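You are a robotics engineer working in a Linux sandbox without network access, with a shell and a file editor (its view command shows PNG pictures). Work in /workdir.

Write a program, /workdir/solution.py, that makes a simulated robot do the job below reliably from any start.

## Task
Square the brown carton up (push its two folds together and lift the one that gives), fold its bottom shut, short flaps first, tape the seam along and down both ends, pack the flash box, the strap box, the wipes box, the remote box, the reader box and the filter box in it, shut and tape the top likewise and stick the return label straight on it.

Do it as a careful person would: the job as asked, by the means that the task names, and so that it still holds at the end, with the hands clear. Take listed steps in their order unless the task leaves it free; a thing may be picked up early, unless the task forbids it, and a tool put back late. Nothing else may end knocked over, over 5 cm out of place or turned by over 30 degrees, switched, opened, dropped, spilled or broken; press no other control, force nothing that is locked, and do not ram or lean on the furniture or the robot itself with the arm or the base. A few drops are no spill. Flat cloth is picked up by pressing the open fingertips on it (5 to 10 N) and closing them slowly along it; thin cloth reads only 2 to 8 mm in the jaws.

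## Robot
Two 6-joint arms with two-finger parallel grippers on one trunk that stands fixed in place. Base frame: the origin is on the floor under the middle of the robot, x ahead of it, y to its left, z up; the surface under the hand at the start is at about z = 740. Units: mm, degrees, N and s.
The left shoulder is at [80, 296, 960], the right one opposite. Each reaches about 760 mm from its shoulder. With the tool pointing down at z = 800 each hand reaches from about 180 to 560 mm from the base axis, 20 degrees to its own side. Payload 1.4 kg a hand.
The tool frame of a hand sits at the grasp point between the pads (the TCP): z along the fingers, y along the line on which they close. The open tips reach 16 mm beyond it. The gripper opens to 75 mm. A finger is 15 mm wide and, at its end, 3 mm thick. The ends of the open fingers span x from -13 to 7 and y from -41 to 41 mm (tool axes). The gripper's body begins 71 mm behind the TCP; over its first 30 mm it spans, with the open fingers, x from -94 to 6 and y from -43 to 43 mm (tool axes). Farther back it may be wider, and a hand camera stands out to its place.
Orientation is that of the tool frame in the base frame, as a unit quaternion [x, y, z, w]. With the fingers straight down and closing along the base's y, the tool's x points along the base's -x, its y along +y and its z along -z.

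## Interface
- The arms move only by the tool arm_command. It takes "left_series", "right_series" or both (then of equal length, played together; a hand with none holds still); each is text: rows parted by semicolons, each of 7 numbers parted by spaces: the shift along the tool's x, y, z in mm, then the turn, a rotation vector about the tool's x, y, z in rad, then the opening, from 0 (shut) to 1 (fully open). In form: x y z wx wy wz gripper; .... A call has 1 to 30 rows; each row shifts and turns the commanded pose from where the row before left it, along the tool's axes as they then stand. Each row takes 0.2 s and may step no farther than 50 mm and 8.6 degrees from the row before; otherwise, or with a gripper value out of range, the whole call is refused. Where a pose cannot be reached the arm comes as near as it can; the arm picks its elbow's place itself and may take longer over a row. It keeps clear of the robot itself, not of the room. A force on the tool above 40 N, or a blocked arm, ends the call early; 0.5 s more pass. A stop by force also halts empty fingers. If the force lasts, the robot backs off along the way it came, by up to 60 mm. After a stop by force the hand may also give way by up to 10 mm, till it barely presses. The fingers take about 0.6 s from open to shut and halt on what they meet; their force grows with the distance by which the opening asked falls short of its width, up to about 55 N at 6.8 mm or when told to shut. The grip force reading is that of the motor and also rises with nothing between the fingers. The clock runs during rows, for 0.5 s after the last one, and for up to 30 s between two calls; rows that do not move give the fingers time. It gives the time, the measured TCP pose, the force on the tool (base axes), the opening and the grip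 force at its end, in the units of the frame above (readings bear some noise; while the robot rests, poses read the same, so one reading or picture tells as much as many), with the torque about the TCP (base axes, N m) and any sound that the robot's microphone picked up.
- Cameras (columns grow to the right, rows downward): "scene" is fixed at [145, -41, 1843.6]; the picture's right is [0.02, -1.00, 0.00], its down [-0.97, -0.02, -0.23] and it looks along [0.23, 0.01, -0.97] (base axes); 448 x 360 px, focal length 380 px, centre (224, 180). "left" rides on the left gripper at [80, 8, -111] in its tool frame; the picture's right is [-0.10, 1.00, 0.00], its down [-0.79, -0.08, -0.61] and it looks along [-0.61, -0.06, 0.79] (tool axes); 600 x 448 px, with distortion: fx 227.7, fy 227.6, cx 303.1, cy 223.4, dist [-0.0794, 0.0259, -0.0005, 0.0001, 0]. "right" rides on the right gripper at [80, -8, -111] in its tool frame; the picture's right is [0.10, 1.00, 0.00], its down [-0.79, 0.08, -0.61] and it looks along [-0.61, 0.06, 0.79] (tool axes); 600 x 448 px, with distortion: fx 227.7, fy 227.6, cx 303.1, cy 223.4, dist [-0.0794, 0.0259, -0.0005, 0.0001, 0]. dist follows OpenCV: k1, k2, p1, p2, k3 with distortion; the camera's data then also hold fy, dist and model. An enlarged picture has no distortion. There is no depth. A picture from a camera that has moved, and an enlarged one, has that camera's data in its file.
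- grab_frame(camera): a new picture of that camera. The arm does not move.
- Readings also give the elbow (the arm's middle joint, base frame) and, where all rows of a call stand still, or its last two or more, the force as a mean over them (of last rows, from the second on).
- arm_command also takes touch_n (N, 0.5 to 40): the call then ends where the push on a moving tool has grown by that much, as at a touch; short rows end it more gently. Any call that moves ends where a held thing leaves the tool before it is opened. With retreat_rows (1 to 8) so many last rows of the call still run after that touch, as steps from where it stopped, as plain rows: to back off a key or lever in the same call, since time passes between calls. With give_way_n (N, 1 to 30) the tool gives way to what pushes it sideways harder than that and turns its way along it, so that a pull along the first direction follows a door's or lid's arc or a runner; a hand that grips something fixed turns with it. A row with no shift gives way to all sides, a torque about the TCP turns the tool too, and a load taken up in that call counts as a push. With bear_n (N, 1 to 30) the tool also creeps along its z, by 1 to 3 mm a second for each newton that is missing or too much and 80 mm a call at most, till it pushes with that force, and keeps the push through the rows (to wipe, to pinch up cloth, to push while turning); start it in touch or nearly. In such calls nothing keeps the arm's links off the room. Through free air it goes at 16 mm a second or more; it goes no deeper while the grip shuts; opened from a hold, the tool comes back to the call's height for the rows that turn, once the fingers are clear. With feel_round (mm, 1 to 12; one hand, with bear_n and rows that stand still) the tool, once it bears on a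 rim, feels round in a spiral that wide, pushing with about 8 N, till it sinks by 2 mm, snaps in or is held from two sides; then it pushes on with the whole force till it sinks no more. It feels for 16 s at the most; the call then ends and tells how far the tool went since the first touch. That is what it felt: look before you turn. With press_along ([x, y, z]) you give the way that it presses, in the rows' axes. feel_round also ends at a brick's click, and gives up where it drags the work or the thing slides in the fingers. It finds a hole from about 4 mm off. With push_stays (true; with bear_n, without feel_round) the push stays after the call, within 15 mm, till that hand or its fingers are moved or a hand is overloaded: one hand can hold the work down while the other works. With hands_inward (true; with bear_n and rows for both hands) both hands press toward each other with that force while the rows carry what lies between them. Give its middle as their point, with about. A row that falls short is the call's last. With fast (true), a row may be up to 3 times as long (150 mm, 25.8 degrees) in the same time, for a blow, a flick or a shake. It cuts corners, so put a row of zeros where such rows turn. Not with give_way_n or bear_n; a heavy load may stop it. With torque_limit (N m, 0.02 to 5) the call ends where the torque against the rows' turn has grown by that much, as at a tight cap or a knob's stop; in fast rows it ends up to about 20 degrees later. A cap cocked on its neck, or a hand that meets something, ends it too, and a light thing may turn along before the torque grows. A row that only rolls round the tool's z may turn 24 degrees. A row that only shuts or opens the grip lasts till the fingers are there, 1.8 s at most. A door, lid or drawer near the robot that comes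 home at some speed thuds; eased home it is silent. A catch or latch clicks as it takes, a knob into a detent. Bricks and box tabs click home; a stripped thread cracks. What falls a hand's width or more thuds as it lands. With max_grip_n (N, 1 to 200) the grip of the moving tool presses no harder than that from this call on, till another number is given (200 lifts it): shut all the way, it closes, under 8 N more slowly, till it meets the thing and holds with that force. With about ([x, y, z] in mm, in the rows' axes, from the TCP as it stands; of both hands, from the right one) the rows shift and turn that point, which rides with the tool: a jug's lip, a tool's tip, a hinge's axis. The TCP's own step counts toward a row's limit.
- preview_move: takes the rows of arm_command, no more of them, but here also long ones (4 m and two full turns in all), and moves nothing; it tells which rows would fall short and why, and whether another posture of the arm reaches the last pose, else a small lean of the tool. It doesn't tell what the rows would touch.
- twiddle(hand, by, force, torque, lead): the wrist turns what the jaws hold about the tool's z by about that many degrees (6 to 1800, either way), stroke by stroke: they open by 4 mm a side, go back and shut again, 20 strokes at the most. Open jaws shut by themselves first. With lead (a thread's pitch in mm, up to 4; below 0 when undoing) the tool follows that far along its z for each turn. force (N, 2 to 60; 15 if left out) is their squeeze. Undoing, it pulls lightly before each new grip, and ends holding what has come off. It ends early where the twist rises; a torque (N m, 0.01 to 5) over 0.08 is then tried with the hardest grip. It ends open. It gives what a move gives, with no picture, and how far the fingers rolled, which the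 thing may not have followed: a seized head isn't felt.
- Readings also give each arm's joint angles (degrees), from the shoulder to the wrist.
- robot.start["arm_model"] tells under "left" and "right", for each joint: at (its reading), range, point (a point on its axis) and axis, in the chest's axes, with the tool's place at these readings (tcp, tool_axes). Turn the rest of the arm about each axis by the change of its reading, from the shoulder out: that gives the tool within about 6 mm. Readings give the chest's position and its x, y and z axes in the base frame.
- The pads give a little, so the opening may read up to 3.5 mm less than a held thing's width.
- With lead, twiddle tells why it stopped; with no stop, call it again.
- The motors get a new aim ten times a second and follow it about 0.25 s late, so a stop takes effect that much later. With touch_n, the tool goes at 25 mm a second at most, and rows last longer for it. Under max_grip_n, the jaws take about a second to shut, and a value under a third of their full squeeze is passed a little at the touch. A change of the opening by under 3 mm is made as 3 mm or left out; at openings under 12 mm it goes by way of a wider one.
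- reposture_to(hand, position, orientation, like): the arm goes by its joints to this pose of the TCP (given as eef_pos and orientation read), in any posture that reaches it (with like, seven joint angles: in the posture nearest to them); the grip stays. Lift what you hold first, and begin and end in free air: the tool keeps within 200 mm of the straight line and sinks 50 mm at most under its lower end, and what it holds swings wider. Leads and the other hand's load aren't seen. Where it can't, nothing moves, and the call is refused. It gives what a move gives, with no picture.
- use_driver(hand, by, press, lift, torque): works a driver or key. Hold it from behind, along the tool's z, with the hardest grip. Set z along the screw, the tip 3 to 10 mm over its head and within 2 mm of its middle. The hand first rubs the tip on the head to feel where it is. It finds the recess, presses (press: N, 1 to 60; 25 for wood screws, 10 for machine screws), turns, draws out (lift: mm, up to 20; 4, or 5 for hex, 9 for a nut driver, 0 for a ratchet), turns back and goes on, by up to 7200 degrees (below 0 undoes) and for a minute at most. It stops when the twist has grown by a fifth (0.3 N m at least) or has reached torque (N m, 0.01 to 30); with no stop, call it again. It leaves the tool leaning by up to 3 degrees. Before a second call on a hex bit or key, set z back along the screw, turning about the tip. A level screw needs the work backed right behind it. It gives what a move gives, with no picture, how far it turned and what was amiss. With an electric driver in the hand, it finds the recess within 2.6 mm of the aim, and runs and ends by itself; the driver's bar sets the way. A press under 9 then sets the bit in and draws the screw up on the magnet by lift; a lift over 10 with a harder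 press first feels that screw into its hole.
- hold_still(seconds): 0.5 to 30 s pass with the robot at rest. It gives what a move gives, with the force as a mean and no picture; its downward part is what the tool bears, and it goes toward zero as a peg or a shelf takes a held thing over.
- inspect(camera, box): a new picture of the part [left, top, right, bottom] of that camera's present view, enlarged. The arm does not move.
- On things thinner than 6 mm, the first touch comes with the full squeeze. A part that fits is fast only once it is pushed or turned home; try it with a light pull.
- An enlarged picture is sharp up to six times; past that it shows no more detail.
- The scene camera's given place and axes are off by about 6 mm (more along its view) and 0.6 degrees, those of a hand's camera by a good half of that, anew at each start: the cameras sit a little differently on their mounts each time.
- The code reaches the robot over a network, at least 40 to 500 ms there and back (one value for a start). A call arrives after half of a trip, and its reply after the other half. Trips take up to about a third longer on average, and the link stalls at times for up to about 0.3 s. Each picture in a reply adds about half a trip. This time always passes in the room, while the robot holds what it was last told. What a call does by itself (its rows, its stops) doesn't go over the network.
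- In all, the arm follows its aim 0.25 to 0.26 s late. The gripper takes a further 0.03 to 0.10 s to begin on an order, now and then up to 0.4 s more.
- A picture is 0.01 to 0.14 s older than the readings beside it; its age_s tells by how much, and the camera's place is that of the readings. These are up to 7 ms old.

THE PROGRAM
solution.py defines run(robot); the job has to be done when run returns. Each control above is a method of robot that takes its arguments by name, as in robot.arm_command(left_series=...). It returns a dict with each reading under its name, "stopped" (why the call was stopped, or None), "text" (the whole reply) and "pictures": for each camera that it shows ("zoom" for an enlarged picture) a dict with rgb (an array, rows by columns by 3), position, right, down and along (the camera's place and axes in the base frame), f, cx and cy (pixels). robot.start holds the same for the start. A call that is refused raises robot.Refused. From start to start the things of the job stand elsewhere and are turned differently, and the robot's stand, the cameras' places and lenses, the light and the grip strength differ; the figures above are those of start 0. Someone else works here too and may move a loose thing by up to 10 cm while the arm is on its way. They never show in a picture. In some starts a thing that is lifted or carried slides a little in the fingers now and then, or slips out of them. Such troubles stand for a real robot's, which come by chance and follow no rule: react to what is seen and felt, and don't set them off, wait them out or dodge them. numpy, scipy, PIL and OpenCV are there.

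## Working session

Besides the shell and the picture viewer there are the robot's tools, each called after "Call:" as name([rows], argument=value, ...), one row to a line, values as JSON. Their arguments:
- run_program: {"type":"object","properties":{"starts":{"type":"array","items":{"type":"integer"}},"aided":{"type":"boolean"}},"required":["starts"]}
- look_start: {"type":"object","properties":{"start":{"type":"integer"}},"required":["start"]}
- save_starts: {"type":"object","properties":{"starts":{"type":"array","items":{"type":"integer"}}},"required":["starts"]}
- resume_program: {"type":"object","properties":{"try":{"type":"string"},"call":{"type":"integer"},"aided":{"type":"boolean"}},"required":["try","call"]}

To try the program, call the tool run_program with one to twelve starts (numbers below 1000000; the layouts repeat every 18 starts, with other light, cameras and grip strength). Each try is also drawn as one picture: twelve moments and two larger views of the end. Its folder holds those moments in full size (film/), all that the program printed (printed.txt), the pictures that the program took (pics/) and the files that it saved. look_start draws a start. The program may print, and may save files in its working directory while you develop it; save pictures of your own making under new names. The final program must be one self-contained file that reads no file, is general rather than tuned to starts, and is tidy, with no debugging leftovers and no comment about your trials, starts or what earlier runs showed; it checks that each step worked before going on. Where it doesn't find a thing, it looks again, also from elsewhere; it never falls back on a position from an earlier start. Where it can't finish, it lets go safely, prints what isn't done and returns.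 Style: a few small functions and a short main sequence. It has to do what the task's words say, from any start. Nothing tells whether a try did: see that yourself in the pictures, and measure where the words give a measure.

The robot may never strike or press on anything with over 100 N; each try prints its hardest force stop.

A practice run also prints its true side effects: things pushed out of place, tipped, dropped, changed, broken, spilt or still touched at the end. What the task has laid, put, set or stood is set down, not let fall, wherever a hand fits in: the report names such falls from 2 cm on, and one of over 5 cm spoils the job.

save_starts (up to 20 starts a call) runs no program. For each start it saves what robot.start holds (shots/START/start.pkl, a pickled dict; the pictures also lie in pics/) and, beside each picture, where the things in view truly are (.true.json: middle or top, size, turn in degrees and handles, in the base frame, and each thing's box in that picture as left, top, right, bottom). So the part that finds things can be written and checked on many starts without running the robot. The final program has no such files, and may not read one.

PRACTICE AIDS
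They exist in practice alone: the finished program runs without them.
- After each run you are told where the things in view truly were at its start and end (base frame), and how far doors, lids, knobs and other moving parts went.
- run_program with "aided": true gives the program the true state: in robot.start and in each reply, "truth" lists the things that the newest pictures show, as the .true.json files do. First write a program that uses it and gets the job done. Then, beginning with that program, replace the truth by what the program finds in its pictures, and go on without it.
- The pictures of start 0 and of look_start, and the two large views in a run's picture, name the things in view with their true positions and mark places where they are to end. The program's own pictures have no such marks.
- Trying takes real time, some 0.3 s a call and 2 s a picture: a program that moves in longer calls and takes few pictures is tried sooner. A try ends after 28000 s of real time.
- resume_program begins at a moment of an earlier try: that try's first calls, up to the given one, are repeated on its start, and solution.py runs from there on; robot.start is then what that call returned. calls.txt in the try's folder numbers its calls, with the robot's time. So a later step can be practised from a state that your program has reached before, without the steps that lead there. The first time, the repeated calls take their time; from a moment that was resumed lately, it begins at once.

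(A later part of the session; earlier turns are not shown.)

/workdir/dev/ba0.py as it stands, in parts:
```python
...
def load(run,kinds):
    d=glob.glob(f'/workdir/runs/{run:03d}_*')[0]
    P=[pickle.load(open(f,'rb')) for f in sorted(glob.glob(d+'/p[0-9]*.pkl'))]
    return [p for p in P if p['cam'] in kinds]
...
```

```bash
cd /workdir; ls; wc -l dev/*.py; cat dev/lib.py
```

```text
dev
pics
runs
shots
solution.py
start0
tools
   45 dev/ba0.py
   41 dev/ba1.py
   44 dev/ba2.py
   35 dev/ba3.py
   74 dev/calib.py
   15 dev/chk.py
   21 dev/chk2.py
   11 dev/exp.py
   57 dev/kin.py
  259 dev/lib.py
   14 dev/look.py
   48 dev/pick_poses.py
   17 dev/scan.py
   48 dev/steps.py
  729 total
import numpy as np, pickle, os, sys, re, glob, copy
from kin import *
np.set_printoptions(precision=1,suppress=True,linewidth=200)
def V(*a): return np.array(a,float)
def frame(z,y=None,x=None):
    z=unit(z)
    if y is not None:
        x=unit(np.cross(y,z))
    else:
        x=unit(np.asarray(x,float)-z*(z@np.asarray(x,float)))
    return np.column_stack([x,np.cross(z,x),z])
def rv(R): return Rot.from_matrix(R).as_rotvec()
class Bot:
    def __init__(s,robot,cal=None):
        s.cal=cal or dict(scene=np.zeros(6),left=np.zeros(12),right=np.zeros(12)); s.raw={}
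        s.r=robot; s.last=dict(robot.start); s.cmd={}; s.grip={}; s.pics=[]; s.logf=open('log.txt','w'); s.truth={}
        s.n=0; s.load={'left':[],'right':[]}; s.push={'left':None,'right':None}; s.mem={}; s.stf=open('state.pk','wb')
        if s.last.get('t',0)>0 and s.restore(): return
        if 'left_eef_pos' not in s.last: s.call('hold_still',seconds=0.5)
        for h in('left','right'):
            s.sync(h); w=s.last[h+'_gripper_width']
            s.grip[h]=0. if s.last[h+'_grip_force']>8 else w/75.
    KEEP='cal raw cmd grip load push mem n truth'.split()
    def snap(s):
        pickle.dump(((s.last['t'],s.last['left_eef_pos'],s.last['right_eef_pos']),{k:getattr(s,k) for k in s.KEEP}),s.stf); s.stf.flush()
    def restore(s):
        key=(s.last['t'],s.last['left_eef_pos'],s.last['right_eef_pos'])
        for f in sorted(glob.glob('/workdir/runs/*/state.pk'),reverse=True):
            got=None
            with open(f,'rb') as fh:
                try:
                    while 1:
                        k,st=pickle.load(fh)
                        if abs(k[0]-key[0])<.25 and np.abs(np.r_[k[1],k[2]]-np.r_[key[1],key[2]]).max()<1.5 and (not os.path.exists('/workdir/dev/from') or open('/workdir/dev/from').read().strip() in f): got=st
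                except EOFError: pass
            if got: s.__dict__.update(got); s.log('resumed from',f,s.n); return True
        raise SystemExit('NO STATE FOUND')
    def hold(s,t=.5,tag='hold',hs=()):
        s.call('hold_still',seconds=t); s.report(tag,hs)
    def anchor(s,h):
        p,R=s.toraw(h,*s.cmd[h]); q=list(s.last[h+'_joint angles'])
        s.call('reposture_to',hand=h,position=[float(v) for v in p],orientation=[float(v) for v in Rot.from_matrix(R).as_quat()],like=q); s.raw[h]=(p,R); s.report('anchor',[h])
    def log(s,*a):
        print(*a,file=s.logf,flush=True)
    def call(s,name,**k):
        r=getattr(s.r,name)(**k); s.n+=1
        if 't' in r: s.last=r
        if 'truth' in r:
            for t in r['truth']: s.truth[t['name']]=t
        return r
    def read(s,h): return np.array(s.last[h+'_eef_pos']),Rot.from_quat(s.last[h+'_orientation']).as_matrix()
    def pose(s,h):
        p,R=s.read(h); p0,R0=fk(h,s.q(h)); p1,R1=truefk(s.cal,h,s.q(h))
        return p+p1-p0,R1@R0.T@R
    def sync(s,h): s.cmd[h]=s.pose(h); s.raw[h]=s.read(h)
    def toraw(s,h,p,R,push=None):
        q=ik(h,p-s.cal.get('shift',0),R)
        if q is None:
            raise RuntimeError(f'OUT OF REACH {h} {p}')
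        tq=sum((torques(h,q,at,-Z*w) for w,at in s.load[h]),np.zeros(6))
        if push is not None: tq-=torques(h,q,push[1],push[0])
        q=q-s.cal[h][6:]-sag(h,q)-tq/KP/D
        if (q<LO+1).any() or (q>HI-1).any(): s.log('CLIPPED',h,q)
        return fk(h,np.clip(q,LO+1,HI-1))
    def q(s,h): return six(s.last[h+'_joint angles'])
    def F(s,h): return np.array(s.last[h+'_wrist_force'])
    def width(s,h): return s.last[h+'_gripper_width']
    def report(s,tag,hs):
        s.snap()
        for h in hs:
            p,R=s.pose(h)
            extra={k:v for k,v in s.last.items() if not k.startswith(('left','right','chest')) and k not in('t','text','stopped','pictures','truth') and not k.startswith('stop')}
            s.log(f"#{s.n} t={s.last['t']} {tag} {h[0]} tip{p+R@TIP} e{p-s.cmd[h][0]} r{rv(R@s.cmd[h][1].T)/D} F{s.F(h)} w{s.width(h)} q{np.round(s.q(h)).astype(int)}",(s.last['stopped'] or '').replace('stopped in ','').split('; the commanded pose now lies on the row')[0].replace('the force on the tool changed by as much as was asked','TOUCH').split(' (the readings are')[0],extra or '')
    def play(s,paths,tag='',**opt):
        """paths: hand -> list of (p,R,g), one per row"""
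        n=max(len(v) for v in paths.values())
        for i in range(0,n,30):
            k={}; seen={h:[(s.raw[h],s.cmd[h])] for h in paths}
            for h,path in paths.items():
                p0,R0=s.raw[h]; rows=[]
                for j in range(i,min(n,i+30)):
                    pt,Rt,g,*pu=path[min(j,len(path)-1)]; s.push[h]=pu[0] if pu else None; p,R=s.toraw(h,pt,Rt,s.push[h]); seen[h].append(((p,R),(pt,Rt)))
                    rows.append(' '.join('%.3f'%v for v in R0.T@(p-p0))+' '+' '.join('%.5f'%v for v in rv(R0.T@R))+' %.3f'%g)
                    p0,R0=p,R
                s.cmd[h]=(pt,Rt); s.raw[h]=(p0,R0); s.grip[h]=g; k[h+'_series']=';'.join(rows)
            idle={h:s.read(h) for h in s.cmd if h not in paths}
            r=s.call('arm_command',**k,**opt)
            if r['stopped']:
                s.raw.update(idle)
                m=re.search(r'in row (\d+)',r['stopped'])
                for h in paths:
                    if m and "row's line" in r['stopped']:
                        n1=int(m[1]); (a,ta),(c,tc)=seen[h][n1-1:n1+1]; d=c[0]-a[0]; u=(s.read(h)[0]-a[0])@d/max(d@d,1e-6)
                        s.raw[h]=(a[0]+u*d,c[1]); s.cmd[h]=(ta[0]+u*(tc[0]-ta[0]),tc[1])
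                    else: s.sync(h)
            short=[h for h in paths if any(k.startswith(h+' hand out of reach') for k in r)]
            for h in short:
                s.log('SHORT',h,[v for k,v in r.items() if k.startswith(h+' hand out of reach')])
                if not r['stopped']: s.anchor(h)
            s.report(tag,paths)
            if r['stopped']: return r['stopped']
    def line(s,h,way,step=30,turn=7):
        p0,R0=s.cmd[h]; g0=s.grip[h]; out=[]; u0=s.push[h]
        for w in way:
            p,R,g,u=(list(w)+[None]*3)[:4]
            p=p0 if p is None else np.asarray(p,float); R=R0 if R is None else R; g=g0 if g is None else g
            r=rv(R0.T@R); F0=u0[0] if u0 else V(0,0,0); F1=u[0] if u else V(0,0,0); at=(u or u0 or (0,TIP))[1]
            n=int(max(1,np.ceil(np.linalg.norm(p-p0)/step),np.ceil(np.linalg.norm(r)/D/turn+np.linalg.norm(F1-F0)/3)))
            out+=[(p0+(p-p0)*k/n,R0@Rot.from_rotvec(r*k/n).as_matrix(),g,(F0+(F1-F0)*k/n,at)) for k in range(1,n+1)]
            p0,R0,g0,u0=p,R,g,u
        return out
    def go(s,h,*way,step=30,turn=7,tag='',**opt): return s.play({h:s.line(h,way,step,turn)},tag,**opt)
    def move(s,h,p=None,R=None,g=None,step=30,turn=7,tag='',**opt):
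        return s.play({h:s.line(h,[(p,R,g)],step,turn)},tag,**opt)
    def by(s,h,d,**k): return s.move(h,s.cmd[h][0]+np.asarray(d,float),**k)
    def both(s,l,r,step=30,turn=7,tag='',**opt):
        """l and r: equally many way points, reached together"""
        out={'left':[],'right':[]}; keep=copy.deepcopy((s.cmd,s.grip,s.push))
        for pair in zip(l,r):
            segs={h:s.line(h,[w],step,turn) for h,w in zip(out,pair)}; n=max(len(v) for v in segs.values())
            for h,w in zip(out,pair):
                f=len(segs[h])/n*1.0001
                seg=segs[h] if len(segs[h])==n else s.even(h,segs[h][-1],n)
                out[h]+=seg; s.cmd[h]=seg[-1][:2]; s.grip[h]=seg[-1][2]; s.push[h]=seg[-1][3]
        s.cmd,s.grip,s.push=keep
        return s.play(out,tag,**opt)
    def even(s,h,w,n):
        p0,R0=s.cmd[h]; p,R,g,(F1,at)=w; r=rv(R0.T@R); F0=s.push[h][0] if s.push[h] else V(0,0,0)
        return [(p0+(p-p0)*k/n,R0@Rot.from_rotvec(r*k/n).as_matrix(),g,(F0+(F1-F0)*k/n,at)) for k in range(1,n+1)]
    def jline(s,h,p,R,g=None):
        q0=ik(h,*s.cmd[h]); q1=ik(h,np.asarray(p,float),R)
        if margin(h,np.asarray(p,float),R)<0: s.log('UNREACHABLE',h,p,q1)
        n=int(np.abs(q1-q0).max()/5)+2
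        return s.line(h,[(*fk(h,q0+(q1-q0)*k/n),g) for k in range(1,n+1)],45,8)
    def jmove(s,h,p,R,g=None,tag='j'): return s.play({h:s.jline(h,p,R,g)},tag)
    def grab(s,cam):
        pic=s.call('grab_frame',camera=cam)['pictures'][cam]; return s.keep(cam,pic)
    def zoom(s,cam,box):
        pic=s.call('inspect',camera=cam,box=[int(v) for v in box])['pictures']['zoom']; return s.keep(cam+'z',pic)
    def keep(s,cam,pic):
        h=None if cam.startswith('scene') else cam.rstrip('z')
        pic=dict(pic,cam=cam,hand=h,q=h and s.q(h),n=s.n,state={k:v for k,v in s.last.items() if k not in('pictures','text','truth')},truth=dict(s.truth),poses={a:s.pose(a) for a in s.cmd})
        out=dict(fixed(s.cal,pic),raw={k:pic[k] for k in('position','right','down','along')})
        pickle.dump(out,open(f'p{s.n:03d}_{cam}.pkl','wb')); return out
    def view(s,p,r=200):
        c=s.r.start['pictures']['scene'] if 'scene' in s.r.start.get('pictures',{}) else getattr(s,'scene',None)
        if c is None: c=s.scene=s.grab('scene')
        u,v=project(c,p); d=r*c['f']/np.linalg.norm(p-c['position'])
        return s.zoom('scene',[max(0,u-d*1.24),max(0,v-d),min(448,u+d*1.24),min(360,v+d)])
def project(c,P):
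    d=np.asarray(P,float)-c['position']; z=d@c['along']; x=d@c['right']/z; y=d@c['down']/z
    if 'dist' in c:
        k1,k2,p1,p2,k3=c['dist']; r=x*x+y*y; f=1+k1*r+k2*r*r+k3*r**3
        x,y=x*f+2*p1*x*y+p2*(r+2*x*x),y*f+p1*(r+2*y*y)+2*p2*x*y
    return np.stack([c['cx']+c['f']*x,c['cy']+c.get('fy',c['f'])*y],-1)
def ray(c,uv):
    uv=np.asarray(uv,float); x=(uv[...,0]-c['cx'])/c['f']; y=(uv[...,1]-c['cy'])/c.get('fy',c['f'])
    if 'dist' in c:
        k1,k2,p1,p2,k3=c['dist']; x0,y0=x,y
        for _ in range(12):
            r=x*x+y*y; f=1+k1*r+k2*r*r+k3*r**3
            x,y=(x0-2*p1*x*y-p2*(r+2*x*x))/f,(y0-p1*(r+2*y*y)-2*p2*x*y)/f
    return x[...,None]*c['right']+y[...,None]*c['down']+c['along']
def onz(c,uv,z):
    d=ray(c,uv); return c['position']+d*((z-c['position'][2])/d[...,2])[...,None]
def sag(h,q):
    """how far (deg) the joints give under the arm's own weight"""
    sh,el,wr,w,m,_=fk(h,q,True); s=1 if h=='left' else -1
    t=np.cross(Z,unit((sh-base(h)))); n=np.cross(t,unit(w-wr))*-1
    loads=[(1.4,(sh+el)/2),(1.,(el+wr)/2),(.45,(wr+w)/2),(.4,.6*w+.4*m),(.7,m)]
    tq=lambda at,axis,k: sum(np.cross(p-at,-Z*kg*9.81e-3)@axis for kg,p in loads[k:])
    return V(0,.035*tq(sh,t,0),0,.3*tq(wr,t,2),.3*tq(w,n*s,3),0)
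def truefk(cal,h,q):
    p,R=fk(h,q+cal[h][6:]+sag(h,q)); return p+cal.get('shift',0),R
def camfix(cal,c):
    """true place of a picture's camera and the turn that corrects its axes"""
    h=c['hand']
    if not h: return c['position']+cal['scene'][:3]+cal.get('shift',0),Rot.from_rotvec(cal['scene'][3:]*D).as_matrix()
    p0,R0=fk(h,c['q']); p1,R1=truefk(cal,h,c['q'])
    return p1+R1@(R0.T@(c['position']-p0)+cal[h][:3]),R1@Rot.from_rotvec(cal[h][3:6]*D).as_matrix()@R0.T
def fixed(cal,c):
    p,R=camfix(cal,c); return dict(c,position=p,right=R@c['right'],down=R@c['down'],along=R@c['along'])

def cal3():
    c=pickle.load(open('/workdir/dev/cal3.pkl','rb')); c['shift']=V(-1,0,6); return c

KP=V(80,80,80,10,10,10)
def torques(h,q,at,F):
    """joint torques (N m) of the force F (base axes) on the tool's point at"""
    p,R=fk(h,q); out=[]
    for e in np.eye(6):
        p1,R1=fk(h,q+e*.01); out.append((p1-p+(R1-R)@at)@F/(.01*D)/1000)
    return np.array(out)
TIP=V(-2,0,17)
def tip(p,R,g=None,F=None,at=TIP):
    """way point that puts the tool's point at on p, pushing with F"""
    return (np.asarray(p,float)-R@at,R,g)+(((np.asarray(F,float),at),) if F is not None else ())
def carton(b,cam='scene'):
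    b.truth={k:v for k,v in b.truth.items() if 'carton' not in k}; b.grab(cam); T=b.truth
    c=T.get('brown carton',{})
    b.log('   CARTON',c.get('centre'),c.get('yaw'),c.get('tilt'),' '.join(''.join(w[0] for w in k.split()[2:])+'=%.0f'%v['now'] for k,v in sorted(T.items()) if 'now' in v))
def calof(n): return pickle.load(open(f'/workdir/dev/cal{n}.pkl','rb'))
def lean(side,fwd=0,yaw=0):
    """tool down, its top leaning to the left by side and its tip forward by fwd"""
    return rot(Z,yaw)@rot(X,-side)@rot(Y,-fwd)@DOWN
def tipat(b,h,at=TIP):
    p,R=b.pose(h); return p+R@at
def tipzoom(b,h,r=50):
    return b.zoom(h,[303-r*1.33,205-r,303+r*1.33,205+r])
def zoomat(b,h,P,r=40):
    p,R=b.pose(h); s=1 if h=='left' else -1
    c=dict(position=p+R@V(80,8*s,-111),right=R@unit(V(-.1*s,1,0)),down=R@unit(V(-.79,-.08*s,-.61)),along=R@unit(V(-.61,-.06*s,.79)),f=227.7,cx=303,cy=223,dist=[-0.0794,0.0259,0,0,0])
    u,v=project(c,P); u=np.clip(u,r*1.33,600-r*1.33); v=np.clip(v,r,448-r)
    return b.zoom(h,[u-r*1.33,v-r,u+r*1.33,v+r])
def wall(b):
    T=b.truth
    for n,f in(('left',lambda a:a),('right',lambda a:a),('back',lambda a:180-a)):
        if f'brown carton {n} wall' in T: return f(T[f'brown carton {n} wall']['now'])
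    return 0

def preview(b,h,poses):
    p0,R0=b.raw[h]; rows=[]
    for p,R in poses:
        rows.append(' '.join('%.3f'%v for v in R0.T@(p-p0))+' '+' '.join('%.5f'%v for v in rv(R0.T@R))+' %.3f'%b.grip[h]); p0,R0=p,R
    return b.call('preview_move',**{h+'_series':';'.join(rows)})

ROLLER=V(238.5,-33.5,0)
def gunaxes(az,al,roll=0):
    F=rot(Z,az)@X; f=F*np.cos(al*D)-Z*np.sin(al*D); u=F*np.sin(al*D)+Z*np.cos(al*D)
    return rot(F,roll)@np.column_stack([f,u,np.cross(f,u)])
def gunway(b,P,G,F=None,g=0):
    """way point that puts the roller's middle at P with gun axes G"""
    at,M=b.mem['gun']; return tip(P,G@M.T,g,F,at)
def gunnow(b):
    at,M=b.mem['gun']; p,R=b.pose('right'); return p+R@at,R@M
def gun(b,cam='scene'):
    b.truth.pop('red tape gun',None); b.grab(cam); t=b.truth.get('red tape gun',{})
    P,G=gunnow(b) if 'gun' in b.mem else (V(0,0,0),np.eye(3))
    b.log('   GUN',t.get('centre'),t.get('yaw'),t.get('tilt'),t.get('handles'),'| mine',P+G@(V(94,17,0)-ROLLER),P-G@ROLLER,'roller',P,'al %.0f'%(np.arctan2(-G[2,0],G[2,1])/D),[k for k in b.truth if 'tape' in k and k!='red tape gun'])
def aim(h,C,P,up=Z):
    """tool pose that puts the hand's camera at C looking at P"""
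    s=1 if h=='left' else -1
    M=np.column_stack([unit(V(-.1*s,1,0)),unit(V(-.79,-.08*s,-.61)),unit(V(-.61,-.06*s,.79))])
    z=unit(P-C); x=unit(np.cross(z,up)); A=np.column_stack([x,np.cross(z,x),z]); R=Rot.from_matrix(A@M.T).as_matrix()
    return C-R@V(80,8*s,-111),R
def lookpose(h,P,d,dist=260,zmin=800,keep=130):
    """a reachable pose whose camera sees P from about the direction d, the fingers off to the side"""
    rng=np.random.default_rng(0); best=(9e9,None); s=1 if h=='left' else -1
    for _ in range(6000):
        q=rng.uniform(LO+8,HI-8); q[0]=rng.uniform(-40,80); q[1]=rng.uniform(-20,80); q[2]=rng.uniform(30,160)
        p,R=fk(h,q); C=p+R@V(80,8*s,-111); v=R.T@unit(P-C)
        if min(p[2],C[2]-30)<zmin or min(p[0],C[0])<230 or np.linalg.norm(p-P)<keep or v@unit(V(-.3,0,.95))<.8 or v[0]<-.5: continue
        c=np.linalg.norm(C-P-unit(d)*dist)
        if c<best[0]: best=(c,(p,R))
    return best[1]
def peek(b,h,P,d,r=60,**k):
    b.jmove(h,*lookpose(h,P,d,**k),1); b.hold(.5); return zoomat(b,h,P,r)
def parts(b):
    carton(b); b.log('     ',' '.join(''.join(w[0] for w in k.split()[2:])+str(V(*v['centre'])) for k,v in b.truth.items() if k.endswith('wall')))
```

```bash
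cd /workdir; cat dev/steps.py; cat dev/exp.py; cat dev/kin.py; cat solution.py; cat tools/l; cat tools/pm.py; cat tools/fe
```

```text
from calib import *
def square(b,o,yaw=0):
    M=rot(Z,yaw); at=lambda x,y,z: V(*o[:2],0)+M@V(x,y,z)
    L=M@lean(42,10); R=M@lean(-42,28); low=V(-2,-19,17); g=35/75
    lt=lambda y,z,F=(0,0,0): tip(at(-32,y,z),L,0,M@V(*F))
    rt=lambda y,z,F=(0,0,0),R=R: tip(at(-32,y,z),R,g,M@V(*F),low)
    b.play({'left':b.jline('left',*lt(118,830)[:2],0),'right':b.jline('right',*rt(-272,830)[:2],g)})
    b.both([lt(118,760)],[rt(-272,760)])
    b.go('right',rt(-272,735),touch_n=4); zr=tipat(b,'right',low)[2]
    b.go('right',rt(-272,zr+7))
    b.go('left',lt(118,735),touch_n=4); zl=tipat(b,'left')[2]
    b.go('left',lt(117,zl,(0,0,-2)))
    b.go('right',rt(-257,zr+7,(0,3,0)),step=5); parts(b)
    def arc(th): return -110-150*np.cos(th*D),zr+2+150*np.sin(th*D)
    for th,F in((5,15),(10,15),(16,12),(30,6),(60,4),(88,3)):
        y,z=arc(th)
        b.both([lt(116,zl,(0,-F,-3))],[rt(y+3,z,(0,F,0))],step=6); parts(b)
    b.mem['sq']=(o,yaw,zr)
def over(b):
    o,yaw,zr=b.mem['sq']; M=rot(Z,yaw); at=lambda x,y,z: V(*o[:2],0)+M@V(x,y,z); g=35/75
    def rt(th,F,r=143): return tip(at(-25,-108-r*np.cos(th*D),744+r*np.sin(th*D)),M@lean(-42+max(0,th-90)*.5,20),g,M@V(*F))
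    b.go('right',rt(92,(0,2.5,-8)),step=5); parts(b)
    b.go('left',tip(at(-32,145,775),M@lean(42,10),0),tip(at(-32,300,900),lean(30,10),0),step=15); parts(b)
    for th,F in((110,(0,1,-7)),(128,(0,0,-4)),(146,(0,0,-3)),(120,(0,0,-2)),(90,(0,0,0))):
        b.go('right',rt(th,F),step=8); parts(b)
    b.go('right',rt(85,(0,0,0),190),step=8); parts(b)
H=('left','right'); S={'left':1,'right':-1}
def clamp(h,c,yaw,a,out=0,F=0,side=48,half=111.5):
    s=S[h]; M=rot(Z,yaw)
    return tip(c+M@V(0,s*(half+out),0),M@rot(Y,-a)@rot(X,-s*side)@DOWN,0,M@V(0,-s*F,0),V(-2,-3*s,16))
def carry(b,way,step=15,**k):
    b.both(*[[clamp(h,*w,**k) for w in way] for h in H],step=step)
def reach(b,c,yaw,a,up=90,**k):
    b.play({h:b.jline(h,*clamp(h,c+Z*up,yaw,a,35,**k)[:3]) for h in H})
    carry(b,[(c,yaw,a,20)],**k); carry(b,[(c,yaw,a,0,0),(c,yaw,a,0,5)],step=5,**k)
def leave(b,c,yaw,a,up=90,**k):
    carry(b,[(c,yaw,a,0,0),(c,yaw,a,25,0)],step=5,**k); carry(b,[(c+Z*up,yaw,a,35,0)],**k)
def shortflaps(b,c,yaw,zh,fwd=20):
    M=rot(Z,yaw)
    def w(h,be,r=62,lift=0):
        s=S[h]; d=V(0,-s*np.sin(be*D),np.cos(be*D)); n=V(0,s*np.cos(be*D),np.sin(be*D))
        side=np.interp(be,(0,80,150),(45,30,18)); f=np.interp(be,(0,60,150),(fwd,8,3))
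        return tip(V(*c[:2],zh)+M@(V(0,s*110,0)+d*r+n*(1.5+lift)),M@rot(Y,-f)@rot(X,-s*side)@DOWN@rot(Z,90*s),0,M@(-n*(2 if be>10 and not lift else 0)))
    b.log([[int(margin(h,*w(h,be)[:2])) for be in(0,30,60,90,150)] for h in H])
    b.play({h:b.jline(h,*w(h,0,lift=30)[:3]) for h in H})
    for bs in((0,20,40),(60,75,90),(105,120,135),(150,)):
        b.both(*[[w(h,be) for be in bs] for h in H],step=10); carton(b)
    b.both(*[[w(h,be,lift=1) for be in(130,110,90)]+[w(h,90,lift=120)] for h in H],step=10); carton(b)
from steps import *
def run(robot):
    b=Bot(robot)
    b.go('right',(V(370,-200,980),lean(-30,20),0))
    c=V(414,-41,820)+rot(Z,4)@V(-35,0,0)
    reach(b,c,4,35); carton(b)
    way=[(V(380,-30,860),4,25,0,5),(V(390,-10,915),0,0,0,5),(V(400,0,935),0,-28,0,5)]
    for w in way: carry(b,[w]); carton(b)
    c=V(400,0,866+35)
    carry(b,[(c,0,-28,0,5)],step=5); carton(b)
    leave(b,c,0,-28,20); parts(b); b.view(c,260)
import numpy as np
from scipy.spatial.transform import Rotation as Rot
D=np.pi/180
def unit(v):
    v=np.asarray(v,float); return v/np.linalg.norm(v)
def rot(axis,deg):
    return Rot.from_rotvec(unit(axis)*deg*D).as_matrix()
X,Y,Z=np.eye(3)
DOWN=np.diag([-1.,1,-1])
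LO=np.array([-148,-88,2,-88,2,-118.]);HI=np.array([173,118,175,88,178,118.])
def base(side): return np.array([60.,300. if side=='left' else -300.,960.])
def fk(side,q,links=False):
    s=1 if side=='left' else -1
    az=-s*q[0]*D
    r=np.array([np.cos(az),np.sin(az),0]); t=np.array([-np.sin(az),np.cos(az),0])
    d=lambda a: r*np.sin(a*D)+Z*np.cos(a*D)
    sh=base(side)+20*r
    el=sh+264*d(q[1])
    a=q[1]+q[2]
    wr=el+245*d(a)+60*d(a-90)
    a+=q[3]
    w=wr+73.9*d(a)
    n=d(a-90)
    R=np.column_stack([-n,t,d(a)])
    R=rot(n*s,q[4]-90)@R
    R=R@rot(Z,-s*q[5])
    p=w+R@np.array([43.9,0,166.4])
    if links: return [sh,el,wr,w,w+R[:,2]*95,p]
    return p,R
def ik(side,p,R):
    """joint angles (deg), unclipped; None when out of reach"""
    s=1 if side=='left' else -1
    w=p-R@np.array([43.9,0,166.4])-base(side)
    az=np.arctan2(w[1],w[0])
    r=np.array([np.cos(az),np.sin(az),0]); t=np.array([-np.sin(az),np.cos(az),0])
    z=R[:,2]
    a=np.arctan2(z@r,z[2])/D
    if a<-60: a+=360
    d=lambda a: r*np.sin(a*D)+Z*np.cos(a*D)
    q5=90+s*np.arcsin(np.clip(z@t,-1,1))/D
    n=d(a-90)
    R0=rot(n*s,q5-90)@np.column_stack([-n,t,d(a)])
    M=R0.T@R
    q6=-s*np.arctan2(M[1,0],M[0,0])/D
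    v=w-73.9*d(a)-20*r
    u,h=v@r,v[2]; L=np.hypot(u,h); F=np.hypot(245,60)
    c=(L*L-264**2-F*F)/(2*264*F)
    if abs(c)>1: return None
    e=np.arccos(c)
    q2=(np.arctan2(u,h)-np.arctan2(F*np.sin(e),264+F*np.cos(e)))/D
    q3=e/D+np.arctan2(60,245)/D
    return np.array([-s*az/D,q2,q3,a-q2-q3,q5,q6])
def margin(side,p,R):
    q=ik(side,p,R)
    if q is None: return -99
    return min((q-LO).min(),(HI-q).min(),q[2]-20)
def six(q7): return np.array([q7[i] for i in (0,1,3,4,5,6)])
import sys; sys.path.insert(0,'/workdir/dev')
import exp
def run(robot): exp.run(robot)
#!/bin/bash
d=$(ls -d /workdir/runs/* | tail -1); echo $d; cat $d/log.txt | sed 's/  */ /g; s/\[ /[/g; s/ \]/]/g' | cut -c1-${W:-260} | tail -${1:-100}
#!/usr/bin/env python3
"""pm.py [-r run] [-c cols] [-s scale] [-k cam] [n ...]: montage of saved pictures of a run -> pics/m.png"""
import sys,glob,pickle,argparse,os
from PIL import Image, ImageDraw
a=argparse.ArgumentParser(); a.add_argument('-r');a.add_argument('-c',type=int,default=3);a.add_argument('-s',type=float,default=1);a.add_argument('-k');a.add_argument('-o',default='m');a.add_argument('-g',type=float,default=0.75);a.add_argument('n',nargs='*')
a=a.parse_args()
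if os.path.exists(f"/workdir/pics/{a.o}.png"): os.remove(f"/workdir/pics/{a.o}.png")
d=sorted(glob.glob('/workdir/runs/*'))[-1] if not a.r else glob.glob(f'/workdir/runs/{int(a.r):03d}_*')[0]
fs=sorted(glob.glob(d+'/p[0-9]*.pkl'),key=lambda f:int(os.path.basename(f)[1:].split('_')[0]))
num=lambda f:int(os.path.basename(f)[1:].split('_')[0])
if a.k: fs=[f for f in fs if any(f.endswith('_'+k+'.pkl') for k in a.k.split(','))]
if a.n:
    def ok(n):
        for s in a.n:
            if '-' in s:
                lo,hi=s.split('-')
                if int(lo)<=n<=int(hi): return True
            elif int(s)==n: return True
    fs=[f for f in fs if ok(num(f))]
import numpy as np
ims=[Image.fromarray((255*(pickle.load(open(f,'rb'))['rgb']/255.)**a.g).astype('uint8')) for f in fs]
H=int(360*a.s)
ims=[i.resize((int(i.width*H/i.height),H),Image.LANCZOS) for i in ims]
W=max(i.width for i in ims)
m=Image.new('RGB',(W*min(a.c,len(ims)),H*((len(ims)+a.c-1)//a.c))); dr=ImageDraw.Draw(m)
for k,i in enumerate(ims):
    xy=((k%a.c)*W,(k//a.c)*H); m.paste(i,xy); dr.text((xy[0]+2,xy[1]+2),os.path.basename(fs[k])[1:-4],fill=(0,255,255))
m.save(f'/workdir/pics/{a.o}.png'); print(d,m.size,len(ims))
#!/usr/bin/env python3
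"""the two large end views of the last run -> pics/m.png"""
import glob,sys
from PIL import Image
d=sorted(glob.glob('/workdir/runs/*'))[-1] if len(sys.argv)<2 else glob.glob(f'/workdir/runs/{sys.argv[1]}*')[0]
i=Image.open(d+'/film.png'); i.crop((0,600,1280,1000)).save('/workdir/pics/m.png')
```

View /workdir/start0/pics/000_scene.png

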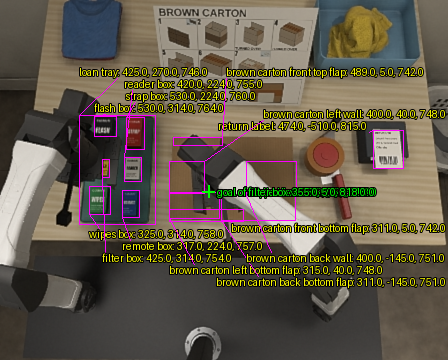

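```bash
cd /workdir; ls pics | head -50; cat dev/calib.py; cat dev/scan.py; python3 -c "
import json
for t in json.load(open('shots/0/pics/000_scene.true.json')): print(t)
" | cut -c1-400; ls shots/0/pics; W=200 tools/l 40
```

```text
all0.png
all1.png
m.png
m2.png
s0.png
import cv2, scipy.sparse as sp
from lib import *
def rectify(c,o,ex,ey,w,h):
    G=o+np.arange(w)[None,:,None]*ex+np.arange(h)[:,None,None]*ey
    uv=project(c,G).astype('float32'); z=(G-c['position'])@c['along']
    H,W=c['rgb'].shape[:2]
    ok=(z>30)&(uv[...,0]>3)&(uv[...,0]<W-4)&(uv[...,1]>3)&(uv[...,1]<H-4)
    uv[~ok]=-9
    return cv2.remap(c['rgb'],uv[...,0],uv[...,1],cv2.INTER_LINEAR),ok,uv
def features(c,hand):
    sift=cv2.SIFT_create(nfeatures=1200,contrastThreshold=0.02); out=[]
    for pl in [(V(900,720,760),V(0,-1,0),V(-1,0,0),1400,700),(V(850,550,1100),V(0,-1,0),unit(V(-.45,0,-.89)),900,450)]:
        im,ok,uv=rectify(c,*pl)
        if hand: ok&=uv[...,1]<.66*c['rgb'].shape[0]+2.2*np.maximum(abs(uv[...,0]-300)-135,0)
        if ok.sum()<5000: out.append(None); continue
        g=cv2.cvtColor(im,cv2.COLOR_RGB2GRAY); g=np.clip(g*(128/np.median(g[ok])),0,255).astype('uint8')
        k,d=sift.detectAndCompute(g,cv2.erode(ok.astype('uint8'),np.ones((9,9))))
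        if len(k)<10: out.append(None); continue
        xy=np.array([a.pt for a in k]); r=pl[0]+xy[:,:1]*pl[1]+xy[:,1:]*pl[2]-c['position']
        out.append((r/np.linalg.norm(r,axis=1)[:,None],d,xy))
    return out
def matches(P):
    F=[features(c,c['hand']) for c in P]; bf=cv2.BFMatcher(); I=[];J=[];A=[];B=[]
    for i in range(len(P)):
        for j in range(i):
            if not(P[i]['hand'] or P[j]['hand']): continue
            for a,b in zip(F[i],F[j]):
                if a is None or b is None: continue
                m=np.array([(x.queryIdx,x.trainIdx) for x,y in bf.knnMatch(a[1],b[1],k=2) if x.distance<.72*y.distance])
                if len(m)<9: continue
                H,inl=cv2.findHomography(a[2][m[:,0]],b[2][m[:,1]],cv2.RANSAC,5)
                if H is None or inl.sum()<9: continue
                m=m[inl.ravel()>0]; m=m[::len(m)//30+1]
                if np.median(np.linalg.norm(a[2][m[:,0]]-b[2][m[:,1]],axis=1))>300: continue
                I+=[i]*len(m);J+=[j]*len(m);A.append(a[0][m[:,0]]);B.append(b[0][m[:,1]])
    return np.array(I),np.array(J),np.vstack(A),np.vstack(B)
def solve(P,M):
    I,J,A,B=M; N=len(P); dot=lambda a,b:np.sum(a*b,1)
    def poses(th):
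        cal=dict(scene=th[:6],left=th[6:18],right=th[18:30])
        T=[camfix(cal,c) for c in P]
        return np.array([t[0] for t in T]),np.array([t[1] for t in T])
    sig=np.r_[[5,5,8,.6,.6,.6],([3,3,3,.35,.35,.35]+[.7,.7,1,2.5,2.5,2.5])*2]
    S=np.r_[sig,np.concatenate([[.6]*3+[.08]*3 if c['hand'] else [.01]*3+[.001]*3 for c in P])]**-2
    x=np.zeros(len(S))
    for fs in(60,40,20,12,8,5,3,2,1,1,1):
        c0,R0=poses(x[:30]); e=x[30:].reshape(N,6); c=c0+e[:,:3]; R=Rot.from_rotvec(e[:,3:]*D).as_matrix()@R0
        a=np.einsum('nij,nj->ni',R[I],A);b=np.einsum('nij,nj->ni',R[J],B); n=np.cross(a,b); d=c[J]-c[I]
        ga=np.cross(a,np.cross(b,d)); gb=np.cross(b,np.cross(d,a))
        s=np.sqrt(dot(ga,ga)+dot(gb,gb))[:,None]/1000; r=dot(d,n)/s[:,0]
        gd=n/s-r[:,None]*d/dot(d,d)[:,None]
        cols=np.hstack([I[:,None]*6+np.arange(6),J[:,None]*6+np.arange(6)])
        Jm=sp.csr_matrix((np.hstack([-gd,ga/s*D,gd,gb/s*D]).ravel(),(np.repeat(np.arange(len(I)),12),cols.ravel())),shape=(len(I),6*N))
        w=1/(1+(r/fs)**2)/fs**2/2; G=[]
        for step in np.eye(30)*1e-3:
            c1,R1=poses(x[:30]+step); G.append(np.hstack([c1-c0,Rot.from_matrix(R1@R0.transpose(0,2,1)).as_rotvec()/D]).ravel()*1e3)
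        G=np.hstack([np.array(G).T,np.eye(6*N)]); H=G.T@(Jm.T@sp.diags(w)@Jm).toarray()@G+np.diag(S)
        x-=np.linalg.solve(H,G.T@(Jm.T@(w*r))+x*S)
    return dict(scene=x[:6],left=x[6:18],right=x[18:30]),np.median(abs(r)),np.linalg.inv(H)[:30,:30]
VIEWS={'left':[[-14,1,140,-1,36,-54],[45,14,141,-62,136,-35],[42,20,117,-17,104,15],[39,9,144,-32,131,81],[-28,20,127,-4,41,82],[57,43,60,64,144,-80],[33,50,75,79,134,-73],[28,34,47,69,75,24],[-24,33,76,67,62,37]],
 'right':[[-10,22,132,-35,40,54],[19,20,122,-22,43,-24],[14,8,140,-21,52,-92],[52,43,123,-64,127,-85],[34,8,132,-17,143,34],[56,49,38,80,141,-78],[54,56,38,79,127,-34],[21,47,51,76,44,103],[-27,45,63,66,55,-5]]}
VIEWS['left']=[VIEWS['left'][i] for i in(0,4,3,2,1,5,6,7,8)]
PARK=V(-60,-10,110,70,90,0)
def calibrate(b):
    b.play({h:b.jline(h,*fk(h,PARK),0) for h in VIEWS})
    P=[b.view(V(x,y,770),190) for x in(420,720) for y in(380,20,-340)]
    for h in VIEWS:
        for q in VIEWS[h]:
            b.jmove(h,*fk(h,V(*q))); b.hold(.5); P.append(b.zoom(h,[70,0,530,343]))
        b.jmove(h,*fk(h,PARK))
    P=[dict(c,**c['raw']) for c in P]
    M=matches(P); cal,r,C=solve(P,M); pickle.dump((P,M),open('cal.pk','wb'))
    b.log('cal',cal,r,len(M[0]))
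    return cal
from lib import *
def gunpose(c,az,s,z,al,phi,gf=35,flip=180):
    F=rot(Z,az)@X; f=F*np.cos(al*D)-Z*np.sin(al*D); u=F*np.sin(al*D)+Z*np.cos(al*D); n=np.cross(f,u)
    G=np.column_stack([f,u,n]); r=V(*c,0)+F*s+Z*z
    return r+G@V(gf-238.5,33.5,0),G@lean(0,phi)@rot(Z,flip)
PATH=[(125,-55,85),(122,0,85),(105,12,75),(0,12,55),(-105,12,35),(-122,0,30),(-122,-60,30),(-135,-70,55)]
if __name__=='__main__':
  for flip,phis,azs in((180,(0,20,40),(-110,-90,-70,-50,-30,-10)),(0,(45,55),(-10,5,20,35,50))):
   for phi in phis:
    for az in azs:
      row=''
      for x in(380,440,500):
        for y in(-200,-100,0,100,200):
          m=min(margin('right',*gunpose((x,y),az,s,top+z,al,phi,50,flip)) for top in(919,845) for s,z,al in PATH)
          row+='%4d'%m if m>-9 else '   .'
        row+=' |'
      if any(c.isdigit() for c in row): print(flip,'%3d %4d'%(phi,az),row)
time_s
things
000_left.json
000_left.png
000_left.true.json
000_right.json
000_right.png
000_right.true.json
000_scene.json
000_scene.png
000_scene.true.json
/workdir/runs/042_start0
resumed from /workdir/runs/037_start0/state.pk 35
#36 t=49.5 r tip[375.6 -191.5 962.9] e[-2. 0.8 -3.9] r[0.4 0.7 -0.1] F[-1.7 0.8 -1.5] w0.0 q[2 -2 115 44 62 18] 
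#37 t=53.0 l tip[369.8 104.4 904.8] e[-0.6 0.3 -2.8] r[0.3 0.1 -0.1] F[0. -0.5 1.1] w0.0 q[14 -1 141 -7 54 21] 
#37 t=53.0 r tip[390.8 -189. 909.3] e[-0.3 1.8 1.7] r[-0.3 0.2 -0.1] F[0.3 1. 0.4] w0.0 q[-6 7 127 21 36 -9] 
#38 t=55.1 l tip[371.7 89.8 818.1] e[0.2 0.7 0.5] r[0.2 -0.4 -0.2] F[-0.4 -0.1 0.5] w0.0 q[17 19 147 -35 56 24] 
#38 t=55.1 r tip[391.5 -175.3 819.3] e[1.5 0.5 1.7] r[0.1 0. 0.1] F[-0.3 -0.5 0.6] w0.0 q[-4 21 136 -5 37 -5] 
#39 t=57.2 l tip[370.1 70.8 816.6] e[-2.7 1.7 -1.] r[0.1 0.1 -0.2] F[-0.8 6.1 2.] w0.0 q[20 21 146 -36 58 26] 
#39 t=57.2 r tip[390.1 -155.3 818.3] e[1.4 0.5 0.6] r[0.4 -0.1 0.1] F[0.4 -7.1 0.7] w0.0 q[0 21 137 -11 38 0] 
 CARTON [414.0, -41.0, 742.0] -86.0 0 bbf=0 bw=92 lbf=0 ltf=0 lw=88 rbf=-0 rtf=-0 rw=88
#41 t=58.9 l tip[369. 83.1 850.3] e[-4.2 0.5 -6.8] r[0.6 0.6 -0.2] F[0.3 4.7 -0.8] w0.0 q[17 14 137 -11 53 26] 
#41 t=58.9 r tip[389.1 -143.4 855.4] e[0. -1. -1.9] r[-0.2 0.3 -0.] F[-1.1 -3.8 -1.2] w0.0 q[2 18 126 12 41 3] 
 CARTON [397.0, -32.0, 770.0] -86.0 12 bbf=0 bw=92 lbf=0 ltf=0 lw=88 rbf=-0 rtf=-0 rw=88
#43 t=60.9 l tip[386.3 103.8 910.2] e[-3.7 0.8 -1.7] r[0.8 0.3 0.1] F[-3.1 4.4 -0.7] w0.0 q[10 24 102 43 43 18] 
#43 t=60.9 r tip[391.8 -123.7 911.1] e[1.7 -1. -1.] r[-0.2 -0.4 -0.] F[-2.7 -4.3 -1.6] w0.0 q[5 24 102 47 42 13] 
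 CARTON [362.0, -12.0, 830.0] -89.0 44 bw=92 lbf=0 ltf=0 lw=88 rbf=-0 rtf=-0 rw=88
#45 t=62.8 l tip[395.5 111.7 931.9] e[-3.1 -1.1 -0.5] r[0.1 -0.1 -0.4] F[-3.3 1.9 -0.1] w0.0 q[7 47 69 85 39 13] 
#45 t=62.8 r tip[401.1 -111. 932.2] e[2.3 1.8 -0.3] r[0. -0.6 0.] F[-2.3 -1.4 0.1] w0.0 q[6 47 68 85 38 13] 
 CARTON [301.0, -3.0, 866.0] -72.0 90 bbf=0 bw=109 fbf=0 lbf=1 lw=71 rbf=1 rw=71
#47 t=65.2 l tip[397.9 102.5 906.] e[-0.8 -9.9 7.2] r[-1.9 -0.4 -0.1] F[0.2 0.9 -0.1] w0.0 q[8 49 72 79 37 14] 
#47 t=65.2 r tip[399.6 -100.1 910.] e[1. 12.1 10.9] r[2.7 0.6 -0.6] F[-0.3 -1.6 0.7] w0.0 q[7 49 72 80 35 14] 
 CARTON [299.0, 2.0, 866.0] -64.0 90 bbf=0 bw=119 lbf=1 lw=61 rbf=1 rtf=-0 rw=61
#49 t=67.8 l tip[397.5 136.6 899.6] e[-1.2 -1.2 1.2] r[0.1 -0.4 -0.1] F[-1.6 0.3 0.3] w0.0 q[4 50 71 83 40 9] 
#49 t=67.8 r tip[400.1 -136. 899.6] e[1.5 1.7 1.1] r[0.4 -0.2 0.] F[2.8 0. 0.8] w0.0 q[3 50 71 83 39 8] 
CLIPPED left [2.4 49.4 68.2 88.4 40.3 6.9]
CLIPPED right [1.2 48.8 69.1 88.2 40.3 6.5]
#50 t=69.1 l tip[401. 147.9 913.9] e[2.1 0.2 -4.5] r[-0. -1.1 0.1] F[3.4 0.5 0.] w0.0 q[2 49 69 87 40 7] 
#50 t=69.1 r tip[401.7 -145.9 912.7] e[3. 1.9 -5.7] r[-0. -0.3 -0.1] F[2.4 0.2 -0.6] w0.0 q[1 50 69 87 40 7] 
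 CARTON [299.0, 0.0, 866.0] -65.0 90 bbf=0 lbf=1 ltf=0 lw=63 rbf=1 rtf=-0 rw=63
 rw[423. -102. 866.] lw[329. 100. 866.]
```

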